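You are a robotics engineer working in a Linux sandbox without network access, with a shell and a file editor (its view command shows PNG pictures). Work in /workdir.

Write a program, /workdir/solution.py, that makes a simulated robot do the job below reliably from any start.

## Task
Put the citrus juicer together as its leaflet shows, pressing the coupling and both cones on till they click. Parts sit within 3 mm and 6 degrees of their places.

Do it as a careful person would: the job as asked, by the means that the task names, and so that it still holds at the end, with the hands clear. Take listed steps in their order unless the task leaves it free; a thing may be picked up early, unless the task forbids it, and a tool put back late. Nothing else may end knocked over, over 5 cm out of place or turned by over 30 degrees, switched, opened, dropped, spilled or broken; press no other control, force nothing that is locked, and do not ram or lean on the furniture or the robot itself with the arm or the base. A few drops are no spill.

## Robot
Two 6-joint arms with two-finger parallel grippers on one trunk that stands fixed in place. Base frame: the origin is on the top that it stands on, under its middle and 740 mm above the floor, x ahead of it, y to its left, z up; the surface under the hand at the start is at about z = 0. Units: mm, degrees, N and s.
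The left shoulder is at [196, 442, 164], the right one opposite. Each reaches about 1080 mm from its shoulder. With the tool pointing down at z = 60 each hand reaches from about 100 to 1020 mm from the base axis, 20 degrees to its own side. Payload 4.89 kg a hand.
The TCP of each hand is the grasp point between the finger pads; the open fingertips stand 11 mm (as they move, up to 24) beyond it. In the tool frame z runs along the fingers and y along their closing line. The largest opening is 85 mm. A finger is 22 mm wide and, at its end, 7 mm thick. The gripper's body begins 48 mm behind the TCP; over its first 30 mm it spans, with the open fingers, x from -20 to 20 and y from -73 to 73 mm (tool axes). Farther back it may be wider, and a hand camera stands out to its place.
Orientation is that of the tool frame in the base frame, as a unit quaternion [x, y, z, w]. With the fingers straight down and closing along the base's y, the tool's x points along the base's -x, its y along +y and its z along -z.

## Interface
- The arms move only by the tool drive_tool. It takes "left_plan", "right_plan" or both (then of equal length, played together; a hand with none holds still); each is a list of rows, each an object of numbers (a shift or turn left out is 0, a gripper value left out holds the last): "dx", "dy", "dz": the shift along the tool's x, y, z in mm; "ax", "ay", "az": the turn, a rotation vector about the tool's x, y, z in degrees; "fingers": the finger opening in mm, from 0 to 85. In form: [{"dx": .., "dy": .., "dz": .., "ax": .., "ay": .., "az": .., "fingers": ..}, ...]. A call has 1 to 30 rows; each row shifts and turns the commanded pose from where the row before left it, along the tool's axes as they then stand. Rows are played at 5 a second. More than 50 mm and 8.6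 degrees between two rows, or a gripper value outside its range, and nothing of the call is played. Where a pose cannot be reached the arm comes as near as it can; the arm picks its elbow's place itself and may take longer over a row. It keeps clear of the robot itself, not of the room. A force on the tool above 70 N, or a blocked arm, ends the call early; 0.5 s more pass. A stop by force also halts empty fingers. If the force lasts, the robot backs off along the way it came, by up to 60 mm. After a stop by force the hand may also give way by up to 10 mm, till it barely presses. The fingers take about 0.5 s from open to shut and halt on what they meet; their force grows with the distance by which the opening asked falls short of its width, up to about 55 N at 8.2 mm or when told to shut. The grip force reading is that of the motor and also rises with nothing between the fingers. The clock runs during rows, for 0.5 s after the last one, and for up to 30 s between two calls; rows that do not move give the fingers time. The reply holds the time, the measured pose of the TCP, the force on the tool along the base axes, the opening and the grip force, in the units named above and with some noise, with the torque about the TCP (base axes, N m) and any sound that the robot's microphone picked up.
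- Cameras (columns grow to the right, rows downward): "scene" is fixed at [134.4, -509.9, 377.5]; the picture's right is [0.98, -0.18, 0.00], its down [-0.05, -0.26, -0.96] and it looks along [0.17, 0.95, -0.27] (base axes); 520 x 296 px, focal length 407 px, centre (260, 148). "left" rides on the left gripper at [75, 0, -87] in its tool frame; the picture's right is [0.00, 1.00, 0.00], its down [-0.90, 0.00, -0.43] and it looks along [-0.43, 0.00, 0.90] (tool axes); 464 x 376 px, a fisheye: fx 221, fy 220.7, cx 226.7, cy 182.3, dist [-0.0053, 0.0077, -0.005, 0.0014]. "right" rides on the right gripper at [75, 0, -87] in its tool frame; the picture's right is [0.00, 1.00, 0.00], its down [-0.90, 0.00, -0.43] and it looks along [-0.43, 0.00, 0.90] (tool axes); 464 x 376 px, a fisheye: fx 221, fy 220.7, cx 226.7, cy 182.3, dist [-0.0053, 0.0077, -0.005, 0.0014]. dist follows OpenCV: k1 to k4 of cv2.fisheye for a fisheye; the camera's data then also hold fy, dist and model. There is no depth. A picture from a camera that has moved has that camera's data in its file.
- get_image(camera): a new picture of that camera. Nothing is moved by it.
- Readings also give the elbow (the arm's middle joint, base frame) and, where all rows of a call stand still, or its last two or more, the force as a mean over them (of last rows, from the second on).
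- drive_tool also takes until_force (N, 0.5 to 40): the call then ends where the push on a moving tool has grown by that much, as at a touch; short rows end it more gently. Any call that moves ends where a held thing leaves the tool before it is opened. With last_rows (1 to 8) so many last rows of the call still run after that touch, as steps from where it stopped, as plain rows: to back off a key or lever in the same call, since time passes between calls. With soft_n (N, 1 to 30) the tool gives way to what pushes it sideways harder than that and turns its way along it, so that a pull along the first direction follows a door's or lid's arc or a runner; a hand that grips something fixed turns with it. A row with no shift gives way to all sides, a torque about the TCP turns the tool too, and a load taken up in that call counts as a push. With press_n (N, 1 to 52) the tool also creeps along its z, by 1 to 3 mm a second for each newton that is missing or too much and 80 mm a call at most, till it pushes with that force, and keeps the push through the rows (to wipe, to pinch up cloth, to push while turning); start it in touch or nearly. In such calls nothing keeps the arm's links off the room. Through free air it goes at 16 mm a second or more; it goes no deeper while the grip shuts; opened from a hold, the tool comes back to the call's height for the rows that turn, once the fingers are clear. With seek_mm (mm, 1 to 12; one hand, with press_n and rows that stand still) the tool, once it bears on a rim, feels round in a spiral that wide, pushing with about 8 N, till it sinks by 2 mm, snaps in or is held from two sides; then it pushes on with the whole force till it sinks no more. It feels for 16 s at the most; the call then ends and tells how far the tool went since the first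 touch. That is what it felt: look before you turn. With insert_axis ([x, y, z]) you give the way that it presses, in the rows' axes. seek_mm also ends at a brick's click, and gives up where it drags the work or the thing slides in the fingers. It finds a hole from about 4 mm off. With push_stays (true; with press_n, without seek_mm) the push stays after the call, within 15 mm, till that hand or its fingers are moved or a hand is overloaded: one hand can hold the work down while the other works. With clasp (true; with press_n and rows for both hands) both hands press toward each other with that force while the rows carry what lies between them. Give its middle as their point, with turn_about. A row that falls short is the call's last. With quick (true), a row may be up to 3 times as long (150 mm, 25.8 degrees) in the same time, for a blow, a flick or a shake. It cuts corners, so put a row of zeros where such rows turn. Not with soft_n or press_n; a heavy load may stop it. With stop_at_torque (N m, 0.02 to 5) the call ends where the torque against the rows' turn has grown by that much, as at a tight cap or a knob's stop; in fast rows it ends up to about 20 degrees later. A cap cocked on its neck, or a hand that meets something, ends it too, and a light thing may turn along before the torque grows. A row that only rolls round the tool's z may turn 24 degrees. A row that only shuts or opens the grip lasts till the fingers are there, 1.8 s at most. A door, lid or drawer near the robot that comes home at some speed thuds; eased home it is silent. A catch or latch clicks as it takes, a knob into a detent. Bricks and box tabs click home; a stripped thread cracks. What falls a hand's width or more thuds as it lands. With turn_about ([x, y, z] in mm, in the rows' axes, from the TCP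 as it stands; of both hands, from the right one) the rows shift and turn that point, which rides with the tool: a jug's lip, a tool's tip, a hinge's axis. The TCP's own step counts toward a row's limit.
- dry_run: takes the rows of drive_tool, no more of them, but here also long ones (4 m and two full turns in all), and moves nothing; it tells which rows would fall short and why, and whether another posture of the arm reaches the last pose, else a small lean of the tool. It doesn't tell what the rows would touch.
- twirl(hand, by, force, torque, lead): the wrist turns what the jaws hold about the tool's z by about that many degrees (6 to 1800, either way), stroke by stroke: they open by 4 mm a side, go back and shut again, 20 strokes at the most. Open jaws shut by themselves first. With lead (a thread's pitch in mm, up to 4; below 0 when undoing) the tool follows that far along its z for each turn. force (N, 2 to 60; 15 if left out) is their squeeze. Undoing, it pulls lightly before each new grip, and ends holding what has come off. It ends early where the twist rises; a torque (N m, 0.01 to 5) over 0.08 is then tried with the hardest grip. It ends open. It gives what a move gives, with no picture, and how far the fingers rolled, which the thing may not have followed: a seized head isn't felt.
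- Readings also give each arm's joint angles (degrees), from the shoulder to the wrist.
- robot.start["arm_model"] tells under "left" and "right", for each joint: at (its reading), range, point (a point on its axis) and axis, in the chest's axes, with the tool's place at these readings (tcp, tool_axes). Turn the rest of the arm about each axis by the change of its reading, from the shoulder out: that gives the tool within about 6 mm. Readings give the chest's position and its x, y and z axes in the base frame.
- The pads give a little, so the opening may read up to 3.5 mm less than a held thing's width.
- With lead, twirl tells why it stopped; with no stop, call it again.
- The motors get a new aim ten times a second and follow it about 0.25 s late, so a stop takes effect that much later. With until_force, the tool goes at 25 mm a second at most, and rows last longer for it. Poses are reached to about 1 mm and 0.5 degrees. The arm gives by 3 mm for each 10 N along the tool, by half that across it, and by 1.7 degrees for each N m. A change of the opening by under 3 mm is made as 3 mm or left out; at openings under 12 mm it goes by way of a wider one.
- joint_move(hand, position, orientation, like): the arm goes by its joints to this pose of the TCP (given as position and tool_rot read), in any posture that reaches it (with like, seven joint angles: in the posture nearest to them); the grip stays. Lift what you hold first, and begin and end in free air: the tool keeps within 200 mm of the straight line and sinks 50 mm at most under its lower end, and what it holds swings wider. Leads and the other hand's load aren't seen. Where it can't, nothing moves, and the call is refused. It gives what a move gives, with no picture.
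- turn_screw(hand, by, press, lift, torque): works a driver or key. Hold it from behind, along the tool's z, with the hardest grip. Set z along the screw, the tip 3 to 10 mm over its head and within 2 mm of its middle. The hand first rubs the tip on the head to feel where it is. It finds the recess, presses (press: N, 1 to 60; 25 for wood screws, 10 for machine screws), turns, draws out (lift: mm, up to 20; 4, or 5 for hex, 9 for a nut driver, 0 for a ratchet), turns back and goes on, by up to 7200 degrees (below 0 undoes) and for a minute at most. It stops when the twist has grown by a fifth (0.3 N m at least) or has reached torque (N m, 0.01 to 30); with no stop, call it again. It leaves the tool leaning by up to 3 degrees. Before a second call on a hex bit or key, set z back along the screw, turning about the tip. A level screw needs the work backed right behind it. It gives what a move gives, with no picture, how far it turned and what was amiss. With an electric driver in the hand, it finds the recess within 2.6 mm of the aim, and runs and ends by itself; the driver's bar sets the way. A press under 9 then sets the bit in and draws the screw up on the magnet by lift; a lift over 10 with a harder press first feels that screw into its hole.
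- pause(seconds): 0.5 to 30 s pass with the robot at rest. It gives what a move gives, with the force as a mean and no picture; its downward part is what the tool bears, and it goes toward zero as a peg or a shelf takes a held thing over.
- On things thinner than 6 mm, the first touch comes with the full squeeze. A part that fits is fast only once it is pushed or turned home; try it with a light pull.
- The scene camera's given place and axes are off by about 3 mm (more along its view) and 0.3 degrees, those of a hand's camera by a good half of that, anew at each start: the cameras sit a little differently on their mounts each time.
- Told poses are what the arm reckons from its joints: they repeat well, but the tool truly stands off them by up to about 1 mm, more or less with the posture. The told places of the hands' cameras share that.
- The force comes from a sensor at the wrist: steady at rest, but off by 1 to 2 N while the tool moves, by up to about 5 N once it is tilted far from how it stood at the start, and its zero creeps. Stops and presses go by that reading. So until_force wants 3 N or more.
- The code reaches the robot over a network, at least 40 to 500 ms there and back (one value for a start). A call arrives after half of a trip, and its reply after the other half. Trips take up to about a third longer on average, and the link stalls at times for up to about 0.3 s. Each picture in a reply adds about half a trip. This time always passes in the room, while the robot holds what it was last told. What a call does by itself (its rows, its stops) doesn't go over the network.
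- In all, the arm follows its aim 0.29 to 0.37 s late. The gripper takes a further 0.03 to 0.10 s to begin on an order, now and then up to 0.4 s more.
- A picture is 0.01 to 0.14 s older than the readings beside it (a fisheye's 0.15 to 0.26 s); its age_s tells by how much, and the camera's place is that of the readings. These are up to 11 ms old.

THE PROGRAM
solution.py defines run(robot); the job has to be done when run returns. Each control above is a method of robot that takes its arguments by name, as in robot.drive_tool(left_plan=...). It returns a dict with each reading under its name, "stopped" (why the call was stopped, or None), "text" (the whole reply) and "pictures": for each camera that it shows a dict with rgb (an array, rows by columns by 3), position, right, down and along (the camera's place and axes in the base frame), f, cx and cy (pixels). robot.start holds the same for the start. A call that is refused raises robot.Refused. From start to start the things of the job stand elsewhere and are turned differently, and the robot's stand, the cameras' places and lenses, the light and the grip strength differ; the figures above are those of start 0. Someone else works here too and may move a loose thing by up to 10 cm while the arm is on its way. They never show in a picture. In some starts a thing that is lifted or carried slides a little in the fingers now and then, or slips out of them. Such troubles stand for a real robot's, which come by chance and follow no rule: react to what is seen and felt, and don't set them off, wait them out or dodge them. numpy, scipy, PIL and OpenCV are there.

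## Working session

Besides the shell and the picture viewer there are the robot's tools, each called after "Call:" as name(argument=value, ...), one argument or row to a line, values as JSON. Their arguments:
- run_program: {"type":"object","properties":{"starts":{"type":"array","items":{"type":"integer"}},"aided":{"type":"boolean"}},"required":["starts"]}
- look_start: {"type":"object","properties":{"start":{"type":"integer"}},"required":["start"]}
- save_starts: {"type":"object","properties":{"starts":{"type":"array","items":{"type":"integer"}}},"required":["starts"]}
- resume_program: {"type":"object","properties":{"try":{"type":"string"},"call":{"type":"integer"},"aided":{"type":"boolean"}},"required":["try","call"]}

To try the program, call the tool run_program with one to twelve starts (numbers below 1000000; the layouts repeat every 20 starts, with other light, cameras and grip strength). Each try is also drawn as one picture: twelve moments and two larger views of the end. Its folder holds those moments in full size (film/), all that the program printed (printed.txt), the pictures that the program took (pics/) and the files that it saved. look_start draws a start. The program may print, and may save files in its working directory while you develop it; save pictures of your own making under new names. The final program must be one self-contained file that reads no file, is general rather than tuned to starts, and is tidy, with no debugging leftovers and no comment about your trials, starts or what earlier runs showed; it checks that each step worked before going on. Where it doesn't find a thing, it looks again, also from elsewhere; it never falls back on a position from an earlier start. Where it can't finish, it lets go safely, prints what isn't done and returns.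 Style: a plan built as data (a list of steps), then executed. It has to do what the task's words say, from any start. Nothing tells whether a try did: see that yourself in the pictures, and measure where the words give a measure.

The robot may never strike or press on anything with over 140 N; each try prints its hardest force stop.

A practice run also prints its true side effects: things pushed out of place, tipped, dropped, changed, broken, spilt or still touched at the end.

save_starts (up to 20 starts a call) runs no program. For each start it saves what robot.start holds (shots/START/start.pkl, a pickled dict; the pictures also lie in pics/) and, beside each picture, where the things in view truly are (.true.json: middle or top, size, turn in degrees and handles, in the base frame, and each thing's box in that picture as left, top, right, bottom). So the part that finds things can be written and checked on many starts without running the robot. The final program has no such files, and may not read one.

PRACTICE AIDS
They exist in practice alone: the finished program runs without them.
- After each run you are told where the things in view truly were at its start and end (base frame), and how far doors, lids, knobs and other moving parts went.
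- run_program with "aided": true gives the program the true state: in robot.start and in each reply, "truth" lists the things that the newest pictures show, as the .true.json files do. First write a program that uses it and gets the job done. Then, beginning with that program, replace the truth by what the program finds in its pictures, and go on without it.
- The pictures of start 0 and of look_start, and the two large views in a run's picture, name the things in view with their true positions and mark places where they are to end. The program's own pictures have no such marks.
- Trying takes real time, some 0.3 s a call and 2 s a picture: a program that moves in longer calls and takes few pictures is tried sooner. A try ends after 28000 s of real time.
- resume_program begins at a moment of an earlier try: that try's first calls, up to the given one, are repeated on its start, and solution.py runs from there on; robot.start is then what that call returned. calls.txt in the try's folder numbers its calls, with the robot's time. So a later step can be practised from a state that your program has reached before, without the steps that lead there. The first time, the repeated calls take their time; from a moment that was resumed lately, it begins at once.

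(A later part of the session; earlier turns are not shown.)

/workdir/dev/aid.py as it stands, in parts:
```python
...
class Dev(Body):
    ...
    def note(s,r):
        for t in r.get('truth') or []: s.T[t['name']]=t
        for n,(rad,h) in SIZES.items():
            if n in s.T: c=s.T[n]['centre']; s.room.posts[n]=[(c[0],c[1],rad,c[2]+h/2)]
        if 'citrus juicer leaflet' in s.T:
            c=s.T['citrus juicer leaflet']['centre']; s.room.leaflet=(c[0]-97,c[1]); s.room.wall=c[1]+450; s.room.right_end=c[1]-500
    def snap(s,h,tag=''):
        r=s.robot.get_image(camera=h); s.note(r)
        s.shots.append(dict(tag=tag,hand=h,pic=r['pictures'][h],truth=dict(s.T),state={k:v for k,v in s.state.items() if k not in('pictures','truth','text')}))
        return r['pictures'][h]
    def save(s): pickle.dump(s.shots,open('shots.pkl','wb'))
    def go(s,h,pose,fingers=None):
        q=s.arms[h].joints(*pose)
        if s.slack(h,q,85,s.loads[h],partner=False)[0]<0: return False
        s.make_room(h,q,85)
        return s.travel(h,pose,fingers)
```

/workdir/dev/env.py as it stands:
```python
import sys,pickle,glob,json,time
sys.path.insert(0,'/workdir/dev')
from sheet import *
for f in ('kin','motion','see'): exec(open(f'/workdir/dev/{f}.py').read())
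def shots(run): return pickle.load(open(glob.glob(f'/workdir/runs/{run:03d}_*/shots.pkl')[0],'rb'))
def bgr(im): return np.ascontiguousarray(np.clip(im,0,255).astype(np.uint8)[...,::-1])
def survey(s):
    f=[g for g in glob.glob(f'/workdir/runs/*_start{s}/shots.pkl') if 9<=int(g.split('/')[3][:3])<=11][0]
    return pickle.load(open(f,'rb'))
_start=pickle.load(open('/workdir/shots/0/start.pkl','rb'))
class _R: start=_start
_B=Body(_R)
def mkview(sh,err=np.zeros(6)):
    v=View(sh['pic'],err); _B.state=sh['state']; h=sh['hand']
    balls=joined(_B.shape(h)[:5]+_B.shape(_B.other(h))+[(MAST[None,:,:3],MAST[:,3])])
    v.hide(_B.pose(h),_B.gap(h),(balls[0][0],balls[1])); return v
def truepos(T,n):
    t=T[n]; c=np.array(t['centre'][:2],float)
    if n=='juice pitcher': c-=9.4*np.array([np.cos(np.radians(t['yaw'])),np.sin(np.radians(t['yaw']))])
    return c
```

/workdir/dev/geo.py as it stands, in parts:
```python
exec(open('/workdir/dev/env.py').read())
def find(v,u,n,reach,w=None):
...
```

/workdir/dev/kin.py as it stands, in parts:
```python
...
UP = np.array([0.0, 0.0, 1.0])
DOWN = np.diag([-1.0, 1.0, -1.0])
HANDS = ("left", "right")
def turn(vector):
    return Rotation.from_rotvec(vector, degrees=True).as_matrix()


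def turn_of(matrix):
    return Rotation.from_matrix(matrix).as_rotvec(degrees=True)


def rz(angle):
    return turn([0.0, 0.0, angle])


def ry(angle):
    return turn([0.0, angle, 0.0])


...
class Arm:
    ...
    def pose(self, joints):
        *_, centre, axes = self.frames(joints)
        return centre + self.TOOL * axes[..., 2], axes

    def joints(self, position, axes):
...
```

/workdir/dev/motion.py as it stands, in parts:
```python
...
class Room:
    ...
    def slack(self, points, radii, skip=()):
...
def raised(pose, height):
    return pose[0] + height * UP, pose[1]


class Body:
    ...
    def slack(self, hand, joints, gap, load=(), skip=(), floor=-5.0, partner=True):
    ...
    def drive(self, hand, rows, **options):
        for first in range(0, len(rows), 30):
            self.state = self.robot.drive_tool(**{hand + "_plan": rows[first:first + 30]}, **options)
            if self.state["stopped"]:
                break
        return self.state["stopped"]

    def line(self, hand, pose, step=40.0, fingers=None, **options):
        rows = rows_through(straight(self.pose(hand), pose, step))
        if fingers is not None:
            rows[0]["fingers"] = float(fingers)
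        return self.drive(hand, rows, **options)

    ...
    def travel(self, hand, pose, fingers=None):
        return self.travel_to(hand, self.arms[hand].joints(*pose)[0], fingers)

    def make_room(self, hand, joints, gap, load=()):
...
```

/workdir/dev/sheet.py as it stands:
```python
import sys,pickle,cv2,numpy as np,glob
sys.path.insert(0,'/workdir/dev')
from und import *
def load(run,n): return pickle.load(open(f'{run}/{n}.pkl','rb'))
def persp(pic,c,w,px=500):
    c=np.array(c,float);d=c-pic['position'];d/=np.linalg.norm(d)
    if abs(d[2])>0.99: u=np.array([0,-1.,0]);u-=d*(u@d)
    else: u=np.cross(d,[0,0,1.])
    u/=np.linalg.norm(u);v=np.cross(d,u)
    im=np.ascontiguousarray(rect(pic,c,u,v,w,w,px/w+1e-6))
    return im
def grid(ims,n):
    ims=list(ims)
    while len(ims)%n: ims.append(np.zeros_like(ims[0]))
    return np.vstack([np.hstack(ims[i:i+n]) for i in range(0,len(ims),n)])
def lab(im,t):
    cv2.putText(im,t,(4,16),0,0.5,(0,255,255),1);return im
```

View /workdir/start0/pics/000_scene.png

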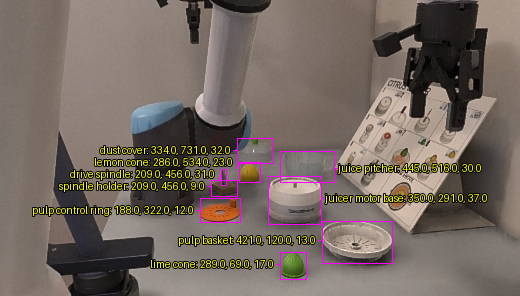

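View /workdir/v/leafm.png

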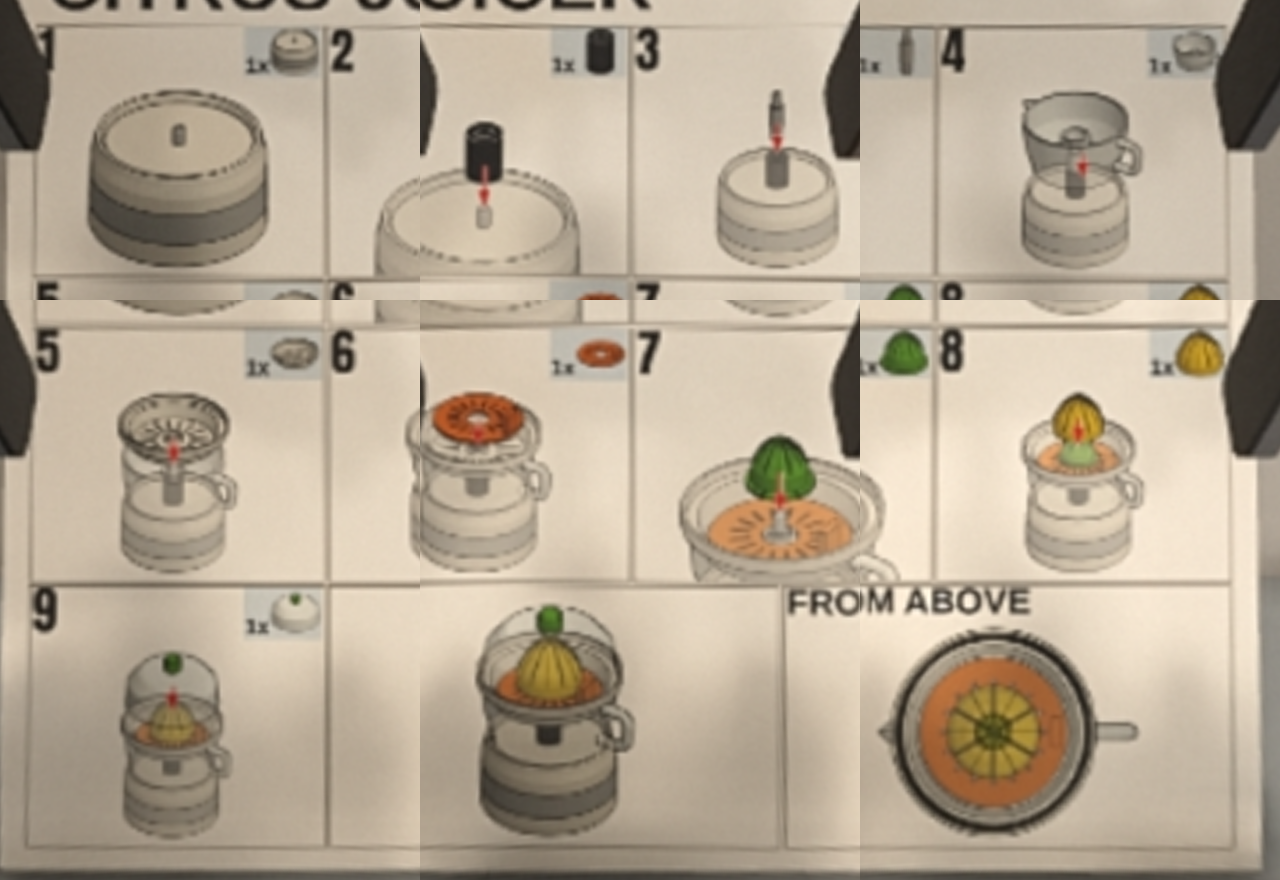

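```bash
cd /workdir && python - <<'E'
exec(open('dev/env.py').read())
for s in (1,10,13):
    T=survey(s)[-1]['truth']
    print(s)
    for n,t in T.items():
        if n in ('brass thumb nut','glass vase','stand post','post holder'): continue
        print('  ',n,t['centre'],t['yaw'])
print(T['juice pitcher'])
E
```

```text
1
   juicer motor base [408.0, 129.0, 37.0] 104.0
   drive spindle [244.0, 199.0, 31.0] -72.0
   juice pitcher [443.0, 290.0, 30.0] 1.0
   pulp basket [413.0, -54.0, 13.0] 8.0
   pulp control ring [209.0, -155.0, 12.0] 42.0
   dust cover [402.0, 461.0, 32.0] 153.0
   drive coupling [166.0, 206.0, 11.0] -88.0
   lime cone [289.0, 21.0, 17.0] -62.0
   lemon cone [253.0, 400.0, 23.0] -73.0
   citrus juicer leaflet [640.0, 100.0, 133.0] -90.0
   spindle holder [244.0, 199.0, 9.0] -72.0
10
   juicer motor base [395.0, 120.0, 37.0] 77.0
   drive spindle [242.0, 199.0, 31.0] -91.0
   juice pitcher [432.0, 272.0, 30.0] -1.0
   pulp basket [435.0, -71.0, 13.0] 89.0
   pulp control ring [451.0, -234.0, 12.0] 105.0
   dust cover [461.0, 427.0, 32.0] 179.0
   drive coupling [238.0, -104.0, 11.0] 171.0
   lime cone [506.0, 80.0, 17.0] 95.0
   lemon cone [275.0, 49.0, 23.0] 97.0
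   citrus juicer leaflet [640.0, 100.0, 133.0] -90.0
   spindle holder [242.0, 199.0, 9.0] -91.0
13
   juicer motor base [410.0, 100.0, 37.0] 78.0
   drive spindle [263.0, 168.0, 31.0] -77.0
   juice pitcher [409.0, 310.0, 30.0] 8.0
   pulp basket [452.0, -113.0, 13.0] -87.0
   pulp control ring [233.0, -225.0, 12.0] 55.0
   dust cover [581.0, 425.0, 32.0] 174.0
   drive coupling [298.0, -27.0, 11.0] 138.0
   lime cone [227.0, -58.0, 17.0] 89.0
   lemon cone [214.0, 58.0, 23.0] 63.0
   citrus juicer leaflet [640.0, 100.0, 133.0] -90.0
   spindle holder [263.0, 168.0, 9.0] -77.0
{'name': 'juice pitcher', 'centre': [409.0, 310.0, 30.0], 'size': [159.0, 116.0, 60.0], 'yaw': 8.0, 'tilt': 0, 'foot_top_z': [0.0, 60.0]}
```

```bash
cd /workdir && cp dev/exp.py dev/exp_survey.py && cat > dev/mech.py <<'E'

def rep(b,h,tag=''):
    s=b.state; p,R=b.pose(h)
    extra={k:v for k,v in s.items() if k not in KNOWN and not k.startswith(('left_','right_','chest'))}
    print(f"{tag:10s} t={s['time_s']:.1f} p={np.round(p,1)} F={s[h+'_force']} T={s[h+'_wrist_torque']} gap={s[h+'_finger_gap']} g={s[h+'_gripper_force']} stop={s.get('stopped')}",extra or '')
KNOWN={'time_s','text','pictures','truth','stopped','arm_model'}
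def tr(b,*names):
    for n in names: t=b.T[n]; print('   TRUE',n,t['centre'],t['yaw'],t['tilt'],t.get('foot_top_z'))
def best(b,pairs,gap,skip,hands=HANDS):
    # pairs: list of (pickpose, placepose, cost)
    out=[]
    for h in hands:
        sl=[]
        for k in (0,1):
            P=np.array([p[k][0] for p in pairs]);R=np.array([p[k][1] for p in pairs])
            for dz in (0,70):
                sl.append(b.slack(h,b.arms[h].joints(P+dz*UP,R),gap,skip=skip,partner=False))
        sl=np.min(sl,axis=0); sc=np.minimum(sl,15)-np.array([p[2] for p in pairs]); sc[sl<0]-=1000
        i=sc.argmax(); out.append((sc[i],sl[i],h,i))
    out.sort(reverse=True); print(out)
    return out[0][2],pairs[out[0][3]]
def reach(b,h,pose,fingers=None):
    q=b.arms[h].joints(*pose); b.make_room(h,q,85)
    assert b.travel(h,pose,fingers)
def grip(b,h,w):
    b.drive(h,[{'fingers':float(w)},{},{}])
def tool_vec(b,h,v): return (b.pose(h)[1].T@np.array(v,float)).tolist()
def step(b,h,v,n=1,**o):
    d=np.array(tool_vec(b,h,v))/n
    return b.drive(h,[dict(dx=d[0],dy=d[1],dz=d[2])]*n,**o)
def xy(b,n): 
    t=b.T[n]; c=np.array([*t['centre'][:2],0.])
    if n=='juice pitcher': c-=9.4*rz(t['yaw'])[:,0]
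    return c
def mini_survey(b):
    for h in HANDS: b.line(h,(np.array([*b.pose(h)[0][:2],max(340,b.pose(h)[0][2])]),DOWN))
    b.room.wall=max(b.room.wall,b.pose('left')[0][1]+130)
    R=ry(12)@DOWN
    for h,ys in (('right',(-150,)),('left',(300,))):
        for y in ys:
            if b.go(h,(np.array([370,y,330.]),R)): b.snap(h,'survey')
E
cat > dev/exp.py <<'E'
def run(robot):
    b=Dev(robot); mini_survey(b)
    c=xy(b,'drive coupling'); yaw=b.T['drive coupling']['yaw']; base=xy(b,'juicer motor base')
    a=rz(yaw)[:,0]
    # part frame lying: z along a, x = up
    Rl=np.stack([UP,np.cross(a,UP),a],-1); Pl=c+11*UP-15*a
    pairs=[]
    for th in (45,):
      for flip in (0,180):
        z=-a*np.sin(np.radians(th))-UP*np.cos(np.radians(th)); y=np.cross(a,UP)*(1 if flip else -1); R=np.stack([np.cross(y,z),y,z],-1)
        low=np.sign(-R[2,0])*11*R[:,0]+24*z
        P=Pl+20*a-10*UP-low
        g=(Rl.T@(P-Pl),Rl.T@R)
        for az in range(0,360,15):
            Q=rz(az); pairs.append(((P,R),(base+61*UP+Q@g[0],Q@g[1]),0 if R[2,0]>0 else 5))
    h,(pick,place,_)=best(b,pairs,40,('drive coupling','juicer motor base'))
    print(h,pick,place)
    reach(b,h,raised(pick,70),40); b.snap(h,'hover')
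    b.line(h,raised(pick,10)); b.line(h,pick,step=5); rep(b,h,'at pick'); b.snap(h,'at pick')
    grip(b,h,0); rep(b,h,'closed'); print(b.state['text']); b.snap(h,'closed')
    b.line(h,raised(pick,90)); rep(b,h,'lifted'); b.snap(h,'lifted'); tr(b,'drive coupling')
    reach(b,h,raised(place,60)); rep(b,h,'above'); b.snap(h,'above'); tr(b,'drive coupling','juicer motor base')
    b.line(h,raised(place,16),step=15); rep(b,h,'near'); b.snap(h,'near'); tr(b,'drive coupling')
    for i in range(24):
        step(b,h,[0,0,-1.]); rep(b,h,'down%d'%i)
        if b.state[h+'_force'][2]>45 or b.state['stopped']: break
    print(b.state['text'])
    b.snap(h,'in'); tr(b,'drive coupling','juicer motor base')
    b.save()
E
cat > mk.sh <<'E'
#!/bin/bash
cd /workdir; cat dev/kin.py dev/motion.py dev/aid.py dev/mech.py dev/exp.py > solution.py
E
chmod +x mk.sh; ./mk.sh
```

```text
(no output)
```

Call:
run_program(
  starts=[10],
  aided=true,
)

```text
start 10: the program ran to its end; ended at 47 s after 48 calls; force stops 0; side effects: juicer coupling is still touched; picture: runs/012_start10/film.png
truly, at the start (base frame, mm): juicer motor base middle [395.0, 120.0, 37.0], turned 77.0 degrees; drive spindle middle [242.0, 199.0, 31.0], turned -91.0 degrees; juice pitcher middle [432.0, 272.0, 30.0], turned -1.0 degrees; pulp basket middle [435.0, -71.0, 13.0], turned 89.0 degrees; pulp control ring middle [451.0, -234.0, 12.0], turned 105.0 degrees; dust cover middle [461.0, 427.0, 32.0], turned 179.0 degrees; drive coupling middle [238.0, -104.0, 11.0], turned 171.0 degrees; lime cone middle [506.0, 80.0, 17.0], turned 95.0 degrees; lemon cone middle [275.0, 49.0, 23.0], turned 97.0 degrees; citrus juicer leaflet middle [640.0, 100.0, 133.0], turned -90.0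 degrees; spindle holder middle [242.0, 199.0, 9.0], turned -91.0 degrees; brass thumb nut middle [326.0, -425.0, 8.0], turned -90.0 degrees
truly, at the end (base frame, mm): juicer motor base middle [395.0, 120.0, 37.0], turned 77.0 degrees; drive spindle middle [242.0, 199.0, 31.0], turned -91.0 degrees; juice pitcher middle [432.0, 272.0, 30.0], turned -1.0 degrees; pulp basket middle [435.0, -71.0, 13.0], turned 89.0 degrees; pulp control ring middle [451.0, -234.0, 12.0], turned 105.0 degrees; dust cover middle [461.0, 427.0, 32.0], turned 179.0 degrees; drive coupling middle [395.0, 120.0, 77.0], turned 0.0 degrees; lime cone middle [506.0, 80.0, 17.0], turned 95.0 degrees; lemon cone middle [275.0, 49.0, 23.0], turned 97.0 degrees; spindle holder middle [242.0, 199.0, 9.0], turned -91.0 degrees; citrus juicer leaflet middle [640.0, 100.0, 133.0], turned -90.0 degrees
=39.5 p=[410.4 120.3  95.1] F=[-2.0, -2.2, 19.1] T=[0.05, 0.08, 0.01] gap=22.1 g=53.2 stop=None {"right joints allow a turn about the tool's z of": [320.0, -20.0]}
down16     t=40.5 p=[410.3 120.2  95. ] F=[0.6, -1.7, 19.8] T=[0.07, 0.05, 0.0] gap=22.1 g=53.1 stop=None {"right joints allow a turn about the tool's z of": [320.0, -20.0]}
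down17     t=41.4 p=[410.4 120.2  94.5] F=[-2.2, -2.4, 22.2] T=[0.04, 0.17, 0.03] gap=22.1 g=52.9 stop=None {"right joints allow a turn about the tool's z of": [320.0, -20.0]}
down18     t=42.4 p=[410.3 119.9  91.6] F=[0.6, -1.3, 17.9] T=[0.05, 0.01, 0.02] gap=22.1 g=52.9 stop=None {"right joints allow a turn about the tool's z of": [320.0, -20.0], 'heard': 'snap'}
down19     t=43.3 p=[410.4 119.9  90.7] F=[-1.4, -1.2, 18.5] T=[-0.02, 0.06, 0.06] gap=22.1 g=52.5 stop=None {"right joints allow a turn about the tool's z of": [320.0, -20.0]}
down20     t=44.3 p=[410.5 120.   90.6] F=[-2.1, -1.3, 20.6] T=[-0.06, 0.1, 0.08] gap=22.1 g=52.8 stop=None {"right joints allow a turn about the tool's z of": [320.0, -20.0]}
down21     t=45.2 p=[410.4 120.   90.6] F=[0.1, -1.3, 23.2] T=[-0.06, 0.12, 0.05] gap=22.1 g=53.1 stop=None {"right joints allow a turn about the tool's z of": [320.0, -20.0]}
down22     t=46.2 p=[410.5 120.   90.6] F=[-0.4, -1.6, 25.9] T=[-0.09, 0.16, 0.05] gap=22.1 g=52.6 stop=None {"right joints allow a turn about the tool's z of": [320.0, -20.0]}
down23     t=47.1 p=[410.5 120.   90.6] F=[-1.1, -2.0, 29.2] T=[-0.11, 0.11, 0.05] gap=22.1 g=52.6 stop=None {"right joints allow a turn about the tool's z of": [320.0, -20.0]}
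time_s: 47.1
left_position: [370.2, 300.1, 329.9]
left_tool_rot: [0.0, 0.995, 0.0, -0.104]
left_force: [0.1, 0.0, -0.3]
left_wrist_torque: [0.04, 0.03, 0.01]
left_finger_gap: 85.3
left_gripper_force: 0.1
left_joint angles: [-2.2, -18.4, 0.0, 105.5, 75.1, 90.5, -2.2]
left_elbow: [-74.1, 407.9, 566.8]
right_position: [410.5, 120.0, 90.6]
right_tool_rot: [0.923, -0.003, -0.386, 0.002]
right_force: [-1.1, -2.0, 29.2]
right_wrist_torque: [-0.11, 0.11, 0.05]
right_finger_gap: 22.1
right_gripper_force: 52.6
right_joint angles: [35.7, 44.5, 0.0, 66.9, 71.9, 65.5, -153.0]
right_elbow: [298.1, -241.1, 467.0]
right joints allow a turn about the tool's z of: [320.0, -20.0]
chest position: [0.1, 0.0, 164.0]
chest axes: [[1.0, 0.0, 0.0003], [0.0, 1.0, 0.0001], [-0.0003, -0.0001, 1.0]]
   TRUE drive coupling [395.0, 120.0, 77.0] 0.0 0 [62.0, 92.0]
   TRUE juicer motor base [395.0, 120.0, 37.0] 77.0 0 [0.0, 74.0]
```

```bash
cd /workdir && sed -i "s/not k.startswith(('left_','right_','chest'))/not k.startswith(('left','right','chest'))/" dev/mech.py && sed 's/{"right joints allow[^]]*]}//' runs/012_start10/printed.txt | grep -v '^left\|^right_\|^chest' | head -48; tail -3 runs/012_start10/calls.txt
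```

```text
[(np.float64(9.404520189781039), np.float64(9.404520189781039), 'right', np.int64(0)), (np.float64(-1038.9249523537937), np.float64(-38.92495235379376), 'left', np.int64(0))]
right (array([ 223.98234369, -101.77982135,   25.74873734]), array([[ 0.69840112, -0.15643447,  0.69840112],
       [-0.11061587, -0.98768834, -0.11061587],
       [ 0.70710678,  0.        , -0.70710678]])) (array([409.74873734, 120.        ,  90.19238816]), array([[ 7.07106781e-01,  0.00000000e+00, -7.07106781e-01],
       [ 6.40576321e-18, -1.00000000e+00,  6.06404601e-18],
       [-7.07106781e-01,  8.08884111e-18, -7.07106781e-01]]))
at pick    t=14.8 p=[ 224.9 -101.4   25.7] F=[-2.2, 1.1, 1.0] T=[-0.08, -0.1, -0.09] gap=40.1 g=0.0 stop=None 
closed     t=16.4 p=[ 224.7 -101.4   25.8] F=[-2.9, 0.9, 1.7] T=[-0.06, -0.18, -0.05] gap=22.1 g=52.9 stop=None 
time_s: 16.4
right joints allow a turn about the tool's z of: [280.0, -60.0]
lifted     t=17.9 p=[ 223.8 -101.9  115.6] F=[-2.6, 1.2, 0.3] T=[-0.09, -0.2, -0.1] gap=22.1 g=53.0 stop=None 
   TRUE drive coupling [237.0, -104.0, 101.0] 122.0 90 [90.0, 112.0]
above      t=22.8 p=[409.2 120.6 150.8] F=[0.4, -0.5, 3.3] T=[0.04, -0.28, 0.01] gap=22.1 g=53.1 stop=None 
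   TRUE drive coupling [394.0, 121.0, 137.0] 0.0 1 [122.0, 152.0]
   TRUE juicer motor base [395.0, 120.0, 37.0] 77.0 0 [0.0, 74.0]
near       t=24.2 p=[409.7 120.  105.3] F=[0.6, -0.5, 3.0] T=[0.05, -0.23, 0.03] gap=22.1 g=52.7 stop=None 
   TRUE drive coupling [395.0, 120.0, 91.0] 0.0 1 [76.0, 107.0]
down0      t=25.3 p=[409.5 120.  104.4] F=[0.7, -0.9, 3.3] T=[0.09, -0.27, -0.02] gap=22.1 g=52.4 stop=None 
down1      t=26.2 p=[409.5 120.  103.1] F=[0.8, -0.7, 3.1] T=[0.07, -0.21, -0.01] gap=22.1 g=53.1 stop=None 
down2      t=27.2 p=[409.6 120.1 102.3] F=[0.8, -0.7, 3.4] T=[0.05, -0.25, 0.02] gap=22.1 g=52.8 stop=None 
down3      t=28.1 p=[409.4 119.8 101.6] F=[0.6, -0.8, 3.7] T=[0.06, -0.23, 0.01] gap=22.1 g=52.5 stop=None 
down4      t=29.1 p=[409.6 119.8 100.8] F=[0.7, -0.6, 4.7] T=[0.04, -0.16, 0.03] gap=22.1 g=52.7 stop=None 
down5      t=30.0 p=[409.7 119.8 100.4] F=[0.7, -0.9, 5.8] T=[0.08, -0.14, 0.0] gap=22.1 g=53.0 stop=None 
down6      t=31.0 p=[409.9 119.9  99.8] F=[0.5, -0.5, 7.6] T=[0.04, -0.13, 0.04] gap=22.1 g=53.1 stop=None 
down7      t=31.9 p=[410.1 120.   99.4] F=[0.1, -1.0, 8.6] T=[0.07, -0.15, -0.01] gap=22.1 g=53.0 stop=None 
down8      t=32.9 p=[410.2 119.9  98.8] F=[0.0, -0.7, 10.3] T=[0.04, -0.11, 0.04] gap=22.1 g=52.8 stop=None 
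down9      t=33.8 p=[410.2 119.9  98.7] F=[-0.1, -0.9, 10.5] T=[0.05, -0.12, 0.01] gap=22.1 g=52.4 stop=None 
down10     t=34.8 p=[410.2 120.   97. ] F=[-0.8, -1.2, 10.0] T=[0.06, -0.07, -0.01] gap=22.1 g=53.2 stop=None 
down11     t=35.7 p=[410.2 120.   96.7] F=[-0.7, -1.2, 11.2] T=[0.04, -0.05, 0.02] gap=22.1 g=52.9 stop=None 
down12     t=36.7 p=[410.2 120.   96.4] F=[-1.0, -1.6, 13.4] T=[0.05, -0.01, 0.0] gap=22.1 g=52.4 stop=None 
down13     t=37.6 p=[410.2 120.   96.2] F=[-0.9, -1.6, 14.3] T=[0.06, 0.03, 0.0] gap=22.1 g=52.4 stop=None 
down14     t=38.6 p=[410.4 120.1  95.7] F=[-1.5, -1.7, 16.4] T=[0.03, 0.05, 0.02] gap=22.1 g=53.4 stop=None 
down15     t=39.5 p=[410.4 120.3  95.1] F=[-2.0, -2.2, 19.1] T=[0.05, 0.08, 0.01] gap=22.1 g=53.2 stop=None 
down16     t=40.5 p=[410.3 120.2  95. ] F=[0.6, -1.7, 19.8] T=[0.07, 0.05, 0.0] gap=22.1 g=53.1 stop=None 
down17     t=41.4 p=[410.4 120.2  94.5] F=[-2.2, -2.4, 22.2] T=[0.04, 0.17, 0.03] gap=22.1 g=52.9 stop=None 
down18     t=42.4 p=[410.3 119.9  91.6] F=[0.6, -1.3, 17.9] T=[0.05, 0.01, 0.02] gap=22.1 g=52.9 stop=None {"right joints allow a turn about the tool's z of": [320.0, -20.0], 'heard': 'snap'}
down19     t=43.3 p=[410.4 119.9  90.7] F=[-1.4, -1.2, 18.5] T=[-0.02, 0.06, 0.06] gap=22.1 g=52.5 stop=None 
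down20     t=44.3 p=[410.5 120.   90.6] F=[-2.1, -1.3, 20.6] T=[-0.06, 0.1, 0.08] gap=22.1 g=52.8 stop=None 
down21     t=45.2 p=[410.4 120.   90.6] F=[0.1, -1.3, 23.2] T=[-0.06, 0.12, 0.05] gap=22.1 g=53.1 stop=None 
down22     t=46.2 p=[410.5 120.   90.6] F=[-0.4, -1.6, 25.9] T=[-0.09, 0.16, 0.05] gap=22.1 g=52.6 stop=None 
down23     t=47.1 p=[410.5 120.   90.6] F=[-1.1, -2.0, 29.2] T=[-0.11, 0.11, 0.05] gap=22.1 g=52.6 stop=None 
time_s: 47.1
right joints allow a turn about the tool's z of: [320.0, -20.0]
   TRUE drive coupling [395.0, 120.0, 77.0] 0.0 0 [62.0, 92.0]
   TRUE juicer motor base [395.0, 120.0, 37.0] 77.0 0 [0.0, 74.0]
46 46.2 s drive_tool
47 47.1 s drive_tool
48 47.2 s get_image
```

View /workdir/runs/012_start10/film.png

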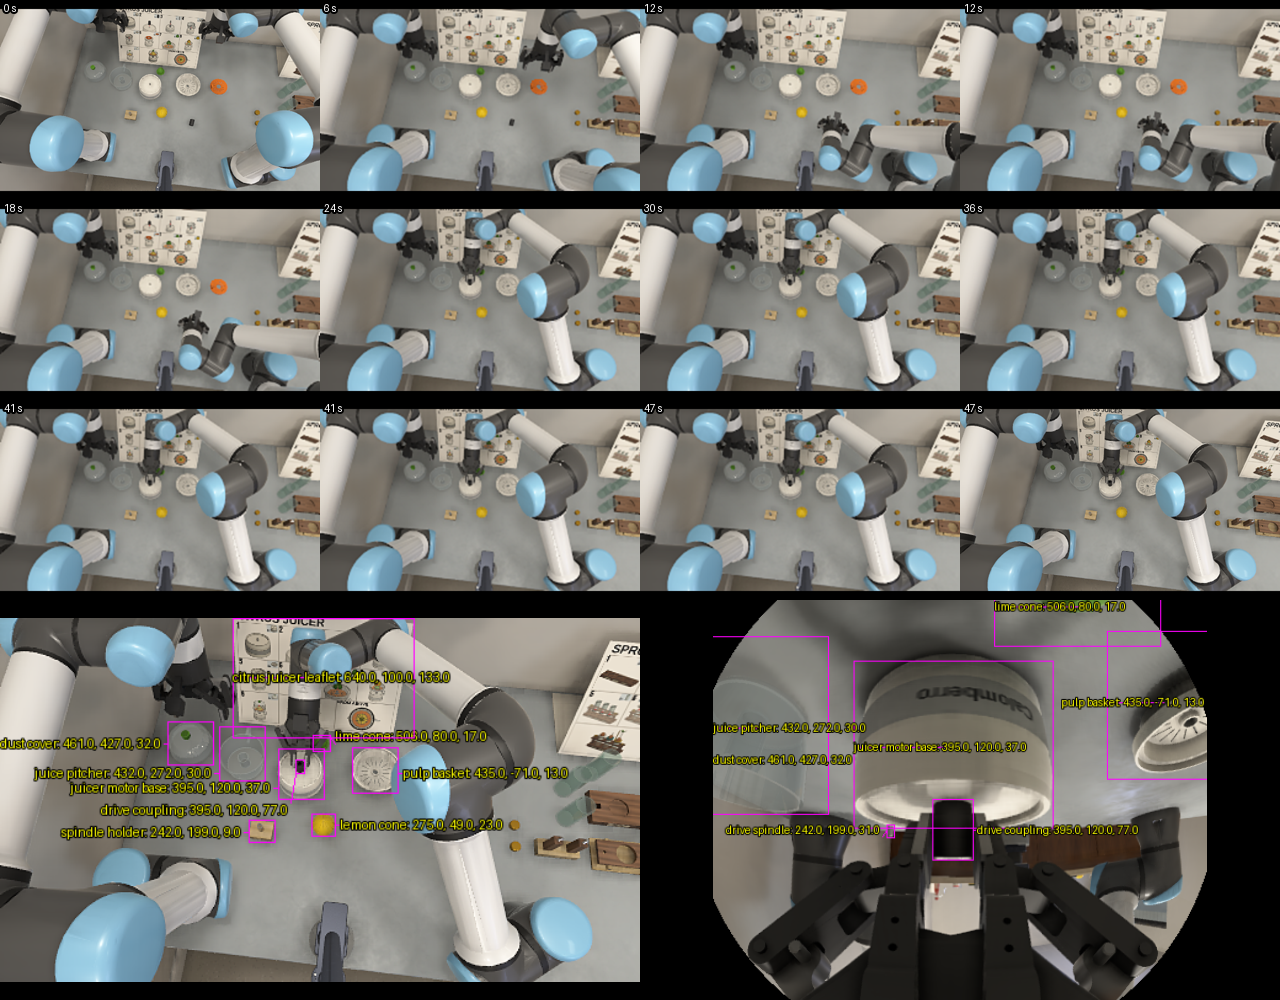

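```bash
cd /workdir && cat >> dev/mech.py <<'E'
def settle(b,h,pose,gain=0.6,log=False):
    for i in range(4):
        p,R=b.pose(h); d=pose[0]-p; w=turn_of(pose[1]@R.T)
        if log: print('   settle',np.round(d,2),np.round(w,2))
        if np.abs(d).max()<0.25 and np.abs(w).max()<0.3: break
        b.line(h,(p+gain*d,turn(gain*w)@R))
def allnote(b):
    import json
    b.T.update(TRUTH0); b.note(b.robot.start)
def vgrips(c,yaw,height,seat,seatyaws,azs=range(0,360,15),off=(0,0)):
    pairs=[]
    for az in azs:
        R=rz(az)@DOWN; g=np.array([*off,height+24.])
        for sy in seatyaws:
            pairs.append(((c+rz(yaw)@g,rz(yaw)@R),(seat+rz(sy)@g,rz(sy)@R),0))
    return pairs
E
python - <<'E'
exec(open('/workdir/dev/env.py').read())
T=survey(10)[-1]['truth']
open('/workdir/dev/mech.py','a').write('TRUTH0='+repr({n:{k:t[k] for k in ('name','centre','yaw','tilt')} for n,t in T.items()})+'\n')
E
cat > dev/exp.py <<'E'
def run(robot):
    b=Dev(robot); allnote(b); h='right'
    base=xy(b,'juicer motor base')
    step(b,h,[0,0,7]); rep(b,h,'relaxed'); grip(b,h,40); rep(b,h,'open')
    p,R=b.pose(h); b.line(h,(p-40*R[:,2]+30*UP,R)); b.snap(h,'after')
    for az in (0,90):
        R=rz(az)@DOWN
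        pose=(base+[0,0,150]-R[:,0]*40,R); reach(b,h,pose,85); settle(b,h,pose,log=True); b.snap(h,'socket')
    n='drive spindle'; c=xy(b,n)
    h,(pick,place,_)=best(b,vgrips(c,b.T[n]['yaw'],26,base+77*UP,[0],azs=(0,90,180,270)),30,(n,'spindle holder','juicer motor base','drive coupling'))
    reach(b,h,raised(pick,70),30); settle(b,h,raised(pick,70),log=True); b.snap(h,'hover')
    b.line(h,pick,step=15); settle(b,h,pick,log=True); rep(b,h,'at pick'); b.snap(h,'at pick')
    grip(b,h,0); rep(b,h,'closed'); b.snap(h,'closed')
    b.line(h,raised(pick,90),step=15); rep(b,h,'lifted'); b.snap(h,'lifted'); tr(b,n)
    reach(b,h,raised(place,60)); rep(b,h,'above'); b.snap(h,'above'); tr(b,n,'juicer motor base')
    b.line(h,raised(place,18),step=15); settle(b,h,raised(place,18),log=True); rep(b,h,'near'); b.snap(h,'near'); tr(b,n)
    for i in range(16):
        step(b,h,[0,0,-1.5]); rep(b,h,'down%d'%i)
        if b.state[h+'_force'][2]>15 or b.state['stopped']: break
    b.snap(h,'in'); tr(b,n,'juicer motor base')
    b.save()
E
./mk.sh
```

```text
(no output)
```

Call:
resume_program(
  try="012_start10",
  call=47,
  aided=true,
)

```text
start 10: the program ran to its end; ended at 121 s after 67 calls; force stops 0; side effects: juicer spindle is still touched; picture: runs/013_start10/film.png
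truly, at the start (base frame, mm): juicer motor base middle [395.0, 120.0, 37.0], turned 77.0 degrees; drive spindle middle [242.0, 199.0, 31.0], turned -91.0 degrees; juice pitcher middle [432.0, 272.0, 30.0], turned -1.0 degrees; pulp basket middle [435.0, -71.0, 13.0], turned 89.0 degrees; pulp control ring middle [451.0, -234.0, 12.0], turned 105.0 degrees; dust cover middle [461.0, 427.0, 32.0], turned 179.0 degrees; drive coupling middle [238.0, -104.0, 11.0], turned 171.0 degrees; lime cone middle [506.0, 80.0, 17.0], turned 95.0 degrees; lemon cone middle [275.0, 49.0, 23.0], turned 97.0 degrees; citrus juicer leaflet middle [640.0, 100.0, 133.0], turned -90.0 degrees; spindle holder middle [242.0, 199.0, 9.0], turned -91.0 degrees; brass thumb nut middle [326.0, -425.0, 8.0], turned -90.0 degrees
truly, at the end (base frame, mm): juicer motor base middle [395.0, 120.0, 37.0], turned 77.0 degrees; drive spindle middle [395.0, 120.0, 103.0], turned -8.0 degrees; juice pitcher middle [432.0, 272.0, 30.0], turned -1.0 degrees; pulp basket middle [435.0, -71.0, 13.0], turned 89.0 degrees; pulp control ring middle [451.0, -234.0, 12.0], turned 105.0 degrees; dust cover middle [461.0, 427.0, 32.0], turned 179.0 degrees; drive coupling middle [395.0, 120.0, 77.0], turned 0.0 degrees; lime cone middle [506.0, 80.0, 17.0], turned 95.0 degrees; lemon cone middle [275.0, 49.0, 23.0], turned 97.0 degrees; spindle holder middle [242.0, 199.0, 9.0], turned -91.0 degrees; citrus juicer leaflet middle [640.0, 100.0, 133.0], turned -90.0 degrees
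1.0, 198.0, 122.0] -91.0 1 [95.0, 149.0]
above      t=100.3 p=[395.7 119.6 185.7] F=[-0.2, 0.0, 0.0] T=[0.0, -0.02, 0.01] gap=12.9 g=52.7 stop=None 
   TRUE drive spindle [396.0, 120.0, 167.0] -8.0 0 [140.0, 194.0]
   TRUE juicer motor base [395.0, 120.0, 37.0] 77.0 0 [0.0, 74.0]
   settle [ 0.5  0.  -0.7] [-0.11 -0.11 -0.11]
   settle [-0.4  0.   0.7] [-0.11 -0.11 -0.11]
   settle [-0.3  0.  -0.4] [-0.11 -0.11 -0.11]
   settle [-0.4  0.  -0.2] [0.34 0.   0.34]
near       t=105.7 p=[394.2 119.9 145.1] F=[0.5, 0.0, 0.0] T=[0.0, 0.07, 0.01] gap=12.9 g=53.0 stop=None 
   TRUE drive spindle [394.0, 120.0, 126.0] -8.0 0 [99.0, 153.0]
down0      t=106.7 p=[394.3 119.8 143.8] F=[0.2, -0.1, 0.0] T=[0.0, 0.03, 0.01] gap=12.9 g=53.5 stop=None 
down1      t=107.7 p=[394.5 119.9 142. ] F=[0.1, 0.0, 0.2] T=[-0.01, 0.03, 0.02] gap=12.9 g=52.7 stop=None 
down2      t=108.6 p=[394.3 119.8 140.5] F=[0.4, -0.1, 0.0] T=[0.02, 0.06, 0.02] gap=12.9 g=52.5 stop=None 
down3      t=109.6 p=[394.5 119.9 139.4] F=[0.3, 0.0, 0.0] T=[-0.01, 0.05, 0.02] gap=12.9 g=52.6 stop=None 
down4      t=110.5 p=[394.3 119.7 137. ] F=[0.1, -0.1, 0.2] T=[0.01, 0.03, 0.03] gap=12.9 g=52.8 stop=None 
down5      t=111.5 p=[394.6 119.8 135.9] F=[0.2, 0.3, 0.2] T=[-0.04, 0.03, 0.03] gap=12.9 g=52.7 stop=None 
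down6      t=112.5 p=[394.7 119.7 135.3] F=[1.3, 0.2, 1.4] T=[-0.03, 0.0, 0.02] gap=12.9 g=52.7 stop=None 
down7      t=113.4 p=[395.1 119.8 134.4] F=[1.6, 0.6, 3.8] T=[-0.05, -0.03, 0.04] gap=12.9 g=52.9 stop=None 
down8      t=114.4 p=[395.3 119.9 133.5] F=[0.3, 0.1, 4.3] T=[-0.07, -0.01, 0.04] gap=12.9 g=52.3 stop=None 
down9      t=115.3 p=[395.2 119.9 132.2] F=[0.2, -0.5, 4.4] T=[-0.03, -0.01, 0.05] gap=12.9 g=53.0 stop=None 
down10     t=116.3 p=[395.2 120.  130.4] F=[0.3, -0.1, 3.2] T=[-0.08, 0.0, 0.04] gap=12.9 g=52.7 stop=None 
down11     t=117.2 p=[395.2 120.  127.4] F=[0.1, -0.6, 2.4] T=[0.01, 0.0, 0.04] gap=12.9 g=52.9 stop=None 
down12     t=118.2 p=[395.2 120.2 126.5] F=[0.7, -0.1, 1.9] T=[0.01, -0.07, 0.06] gap=12.9 g=52.7 stop=None 
down13     t=119.1 p=[395.2 120.1 124.8] F=[0.3, 0.0, 1.9] T=[-0.01, -0.04, 0.03] gap=12.9 g=52.6 stop=None 
down14     t=120.1 p=[395.2 119.9 123.3] F=[2.7, 0.7, 1.8] T=[0.01, -0.12, 0.03] gap=12.9 g=52.4 stop=None 
down15     t=121.0 p=[395.  120.1 121.6] F=[0.8, 0.3, 2.6] T=[-0.03, -0.04, 0.03] gap=12.9 g=52.8 stop=None 
   TRUE drive spindle [395.0, 120.0, 103.0] -8.0 0 [76.0, 130.0]
   TRUE juicer motor base [395.0, 120.0, 37.0] 77.0 0 [0.0, 74.0]
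```

```bash
cd /workdir && head -32 runs/013_start10/printed.txt; cat > dev/show.py <<'E'
exec(open('/workdir/dev/env.py').read())
run=int(sys.argv[1]); S=shots(run)
if len(sys.argv)>2: S=[S[int(i)] for i in sys.argv[2].split(',')]
ims=[lab(bgr(s['pic']['rgb']),f"{i} {s['tag']}") for i,s in enumerate(S)]
cv2.imwrite('/workdir/v/a.png',grid(ims,min(3,len(ims))))
print([s['tag'] for s in shots(run)])
E
python dev/show.py 13 0,1,2,3,4,6,7,8,9
```

```text
relaxed    t=48.1 p=[410.3 120.   90.8] F=[2.5, 0.4, 9.3] T=[-0.04, -0.04, 0.03] gap=22.1 g=52.4 stop=None 
open       t=50.1 p=[410.3 120.   90.8] F=[0.7, -0.5, 3.3] T=[0.03, -0.25, 0.03] gap=40.1 g=0.1 stop=None 
   settle [-0.1 -0.4  0.7] [ 0.11  0.23 -0.11]
   settle [-0.1 -0.5  0.6] [ 0.11  0.23 -0.23]
   settle [-0.2  0.6 -0.3] [-0.23 -0.23  0.23]
   settle [-0.2  0.5 -0.2] [-0.23 -0.23  0.23]
   settle [0.8 0.1 0.5] [-0.24  0.41  0.32]
   settle [-0.5  0.3  0. ] [-0.16  0.    0.32]
   settle [-0.6  0.3  0.1] [-0.24 -0.08 -0.16]
   settle [ 0.6  0.3 -0.7] [ 0.32 -0.   -0.16]
[(np.float64(15.0), np.float64(32.65), 'right', np.int64(0)), (np.float64(-1004.8270405398264), np.float64(-4.827040539826385), 'left', np.int64(0))]
   settle [-0.4 -0.4 -0.3] [-0.24  0.08  0.21]
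   settle [-0.4 -0.3 -0.5] [-0.32  0.    0.21]
   settle [-0.5 -0.5  0.2] [ 0.08  0.08 -0.19]
   settle [ 0.3  0.4 -0.2] [ 0.    0.16 -0.19]
   settle [ 0.1 -0.3 -0.3] [ 0.16 -0.33  0.3 ]
   settle [ 0.1 -0.3 -0.3] [ 0.08 -0.24  0.13]
   settle [0.5 0.1 0.7] [-0.32  0.16 -0.19]
   settle [-0.6 -0.1  0.1] [-0.16  0.   -0.19]
at pick    t=89.8 p=[242.3 199.   49.5] F=[0.3, 0.2, 0.3] T=[-0.02, 0.04, 0.02] gap=29.9 g=0.1 stop=None 
closed     t=91.5 p=[241.8 199.5  50. ] F=[-0.1, -0.2, 0.0] T=[-0.01, 0.05, 0.0] gap=12.9 g=52.9 stop=None 
lifted     t=93.7 p=[241.4 198.6 140.7] F=[0.2, -0.1, -0.7] T=[0.01, 0.02, 0.0] gap=12.9 g=52.9 stop=None 
   TRUE drive spindle [241.0, 198.0, 122.0] -91.0 1 [95.0, 149.0]
above      t=100.3 p=[395.7 119.6 185.7] F=[-0.2, 0.0, 0.0] T=[0.0, -0.02, 0.01] gap=12.9 g=52.7 stop=None 
   TRUE drive spindle [396.0, 120.0, 167.0] -8.0 0 [140.0, 194.0]
   TRUE juicer motor base [395.0, 120.0, 37.0] 77.0 0 [0.0, 74.0]
   settle [ 0.5  0.  -0.7] [-0.11 -0.11 -0.11]
   settle [-0.4  0.   0.7] [-0.11 -0.11 -0.11]
   settle [-0.3  0.  -0.4] [-0.11 -0.11 -0.11]
   settle [-0.4  0.  -0.2] [0.34 0.   0.34]
near       t=105.7 p=[394.2 119.9 145.1] F=[0.5, 0.0, 0.0] T=[0.0, 0.07, 0.01] gap=12.9 g=53.0 stop=None 
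   TRUE drive spindle [394.0, 120.0, 126.0] -8.0 0 [99.0, 153.0]
['after', 'socket', 'socket', 'hover', 'at pick', 'closed', 'lifted', 'above', 'near', 'in']
```

View /workdir/v/a.png

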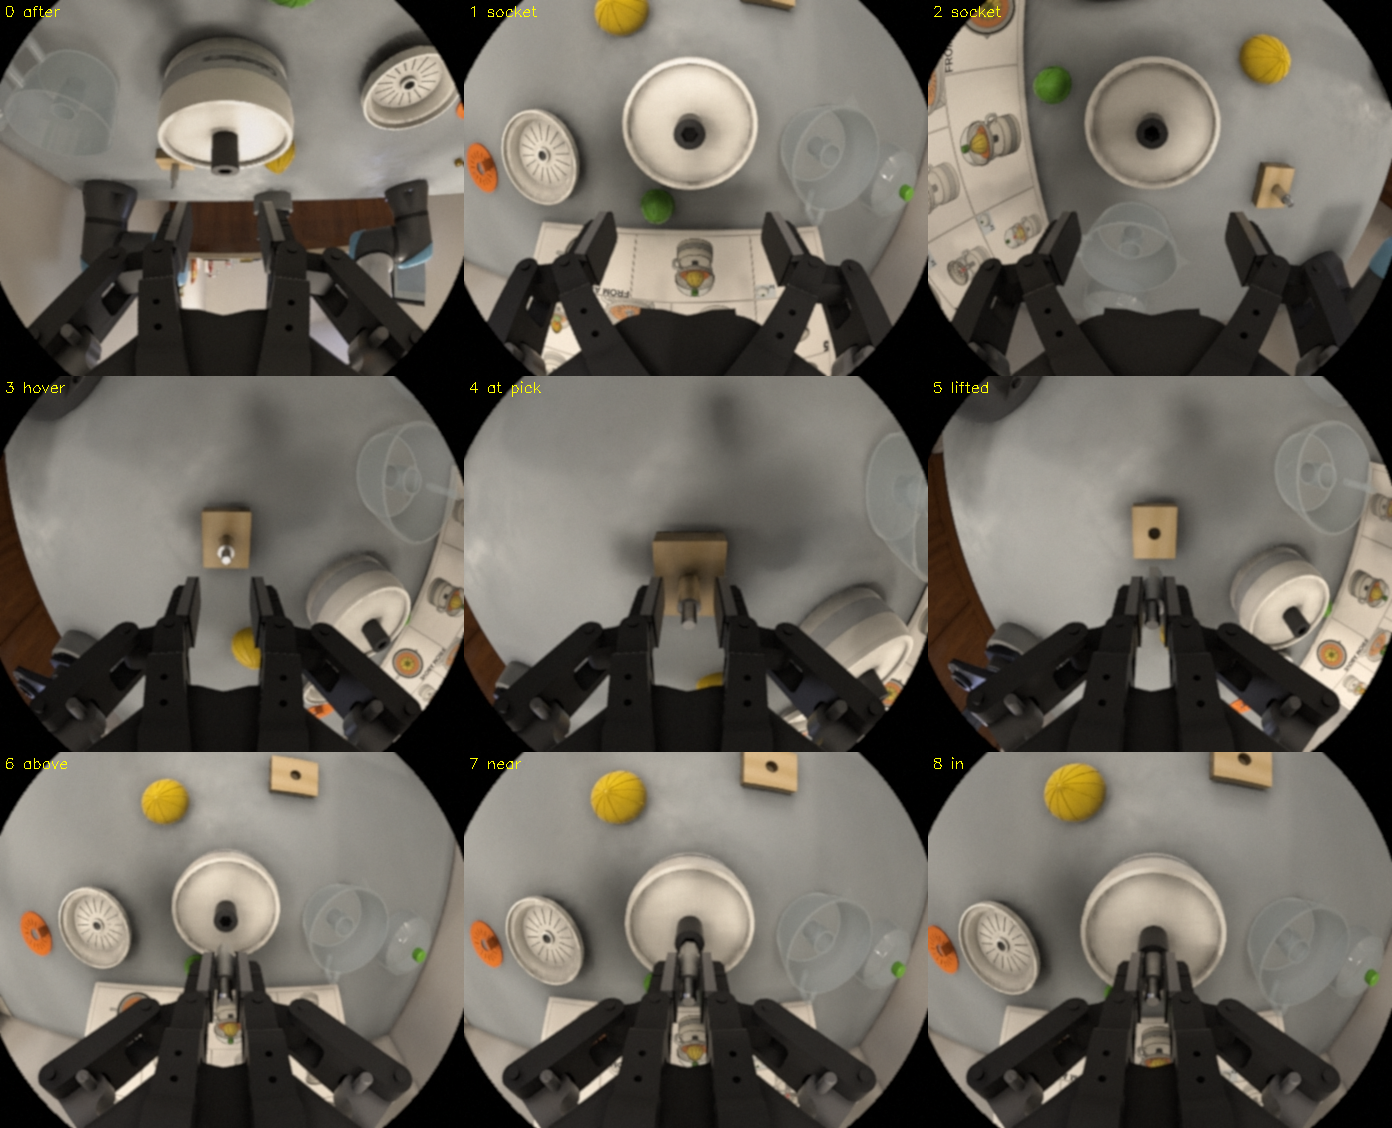

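```bash
cd /workdir && cat > dev/exp.py <<'E'
def run(robot):
    b=Dev(robot); allnote(b); h='right'; n='drive spindle'
    base=xy(b,'juicer motor base')
    for i in range(6):
        step(b,h,[0,0,-1.5]); rep(b,h,'down%d'%i)
        if b.state[h+'_force'][2]>10 or b.state['stopped']: break
    b.snap(h,'in'); tr(b,n,'drive coupling')
    step(b,h,[0,0,40],3)
    p,R0=b.pose(h); p=np.array([395,120,150.])
    # look at the foot with the other hand
    R=rz(-90)@ry(-65)@DOWN
    for a in (20,30,40):
        b.line(h,(p,rz(a)@DOWN))
        b.line(h,(p-10*UP,rz(a)@DOWN)); rep(b,h,'at %d'%a)
        step(b,h,[0,0,-22],8,until_force=8.); rep(b,h,'pushed'); b.snap(h,'in'); tr(b,n,'drive coupling')
        b.line(h,(p,b.pose(h)[1]))
    b.save()
E
./mk.sh; python - <<'E'
exec(open('/workdir/dev/env.py').read())
S=shots(13)
ims=[persp(S[1]['pic'],[395,120,92],40,400),persp(S[2]['pic'],[395,120,92],40,400),persp(S[6]['pic'],[242,199,18],40,400),persp(S[3]['pic'],[242,199,40],60,400),persp(S[7]['pic'],[395,120,150],60,400),persp(S[8]['pic'],[395,120,105],60,400)]
ims=[np.clip((i/255.)**0.55*255,0,255).astype(np.uint8) for i in ims]
cv2.imwrite('/workdir/v/a.png',grid(ims,3))
E
```

```text
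(no output)
```

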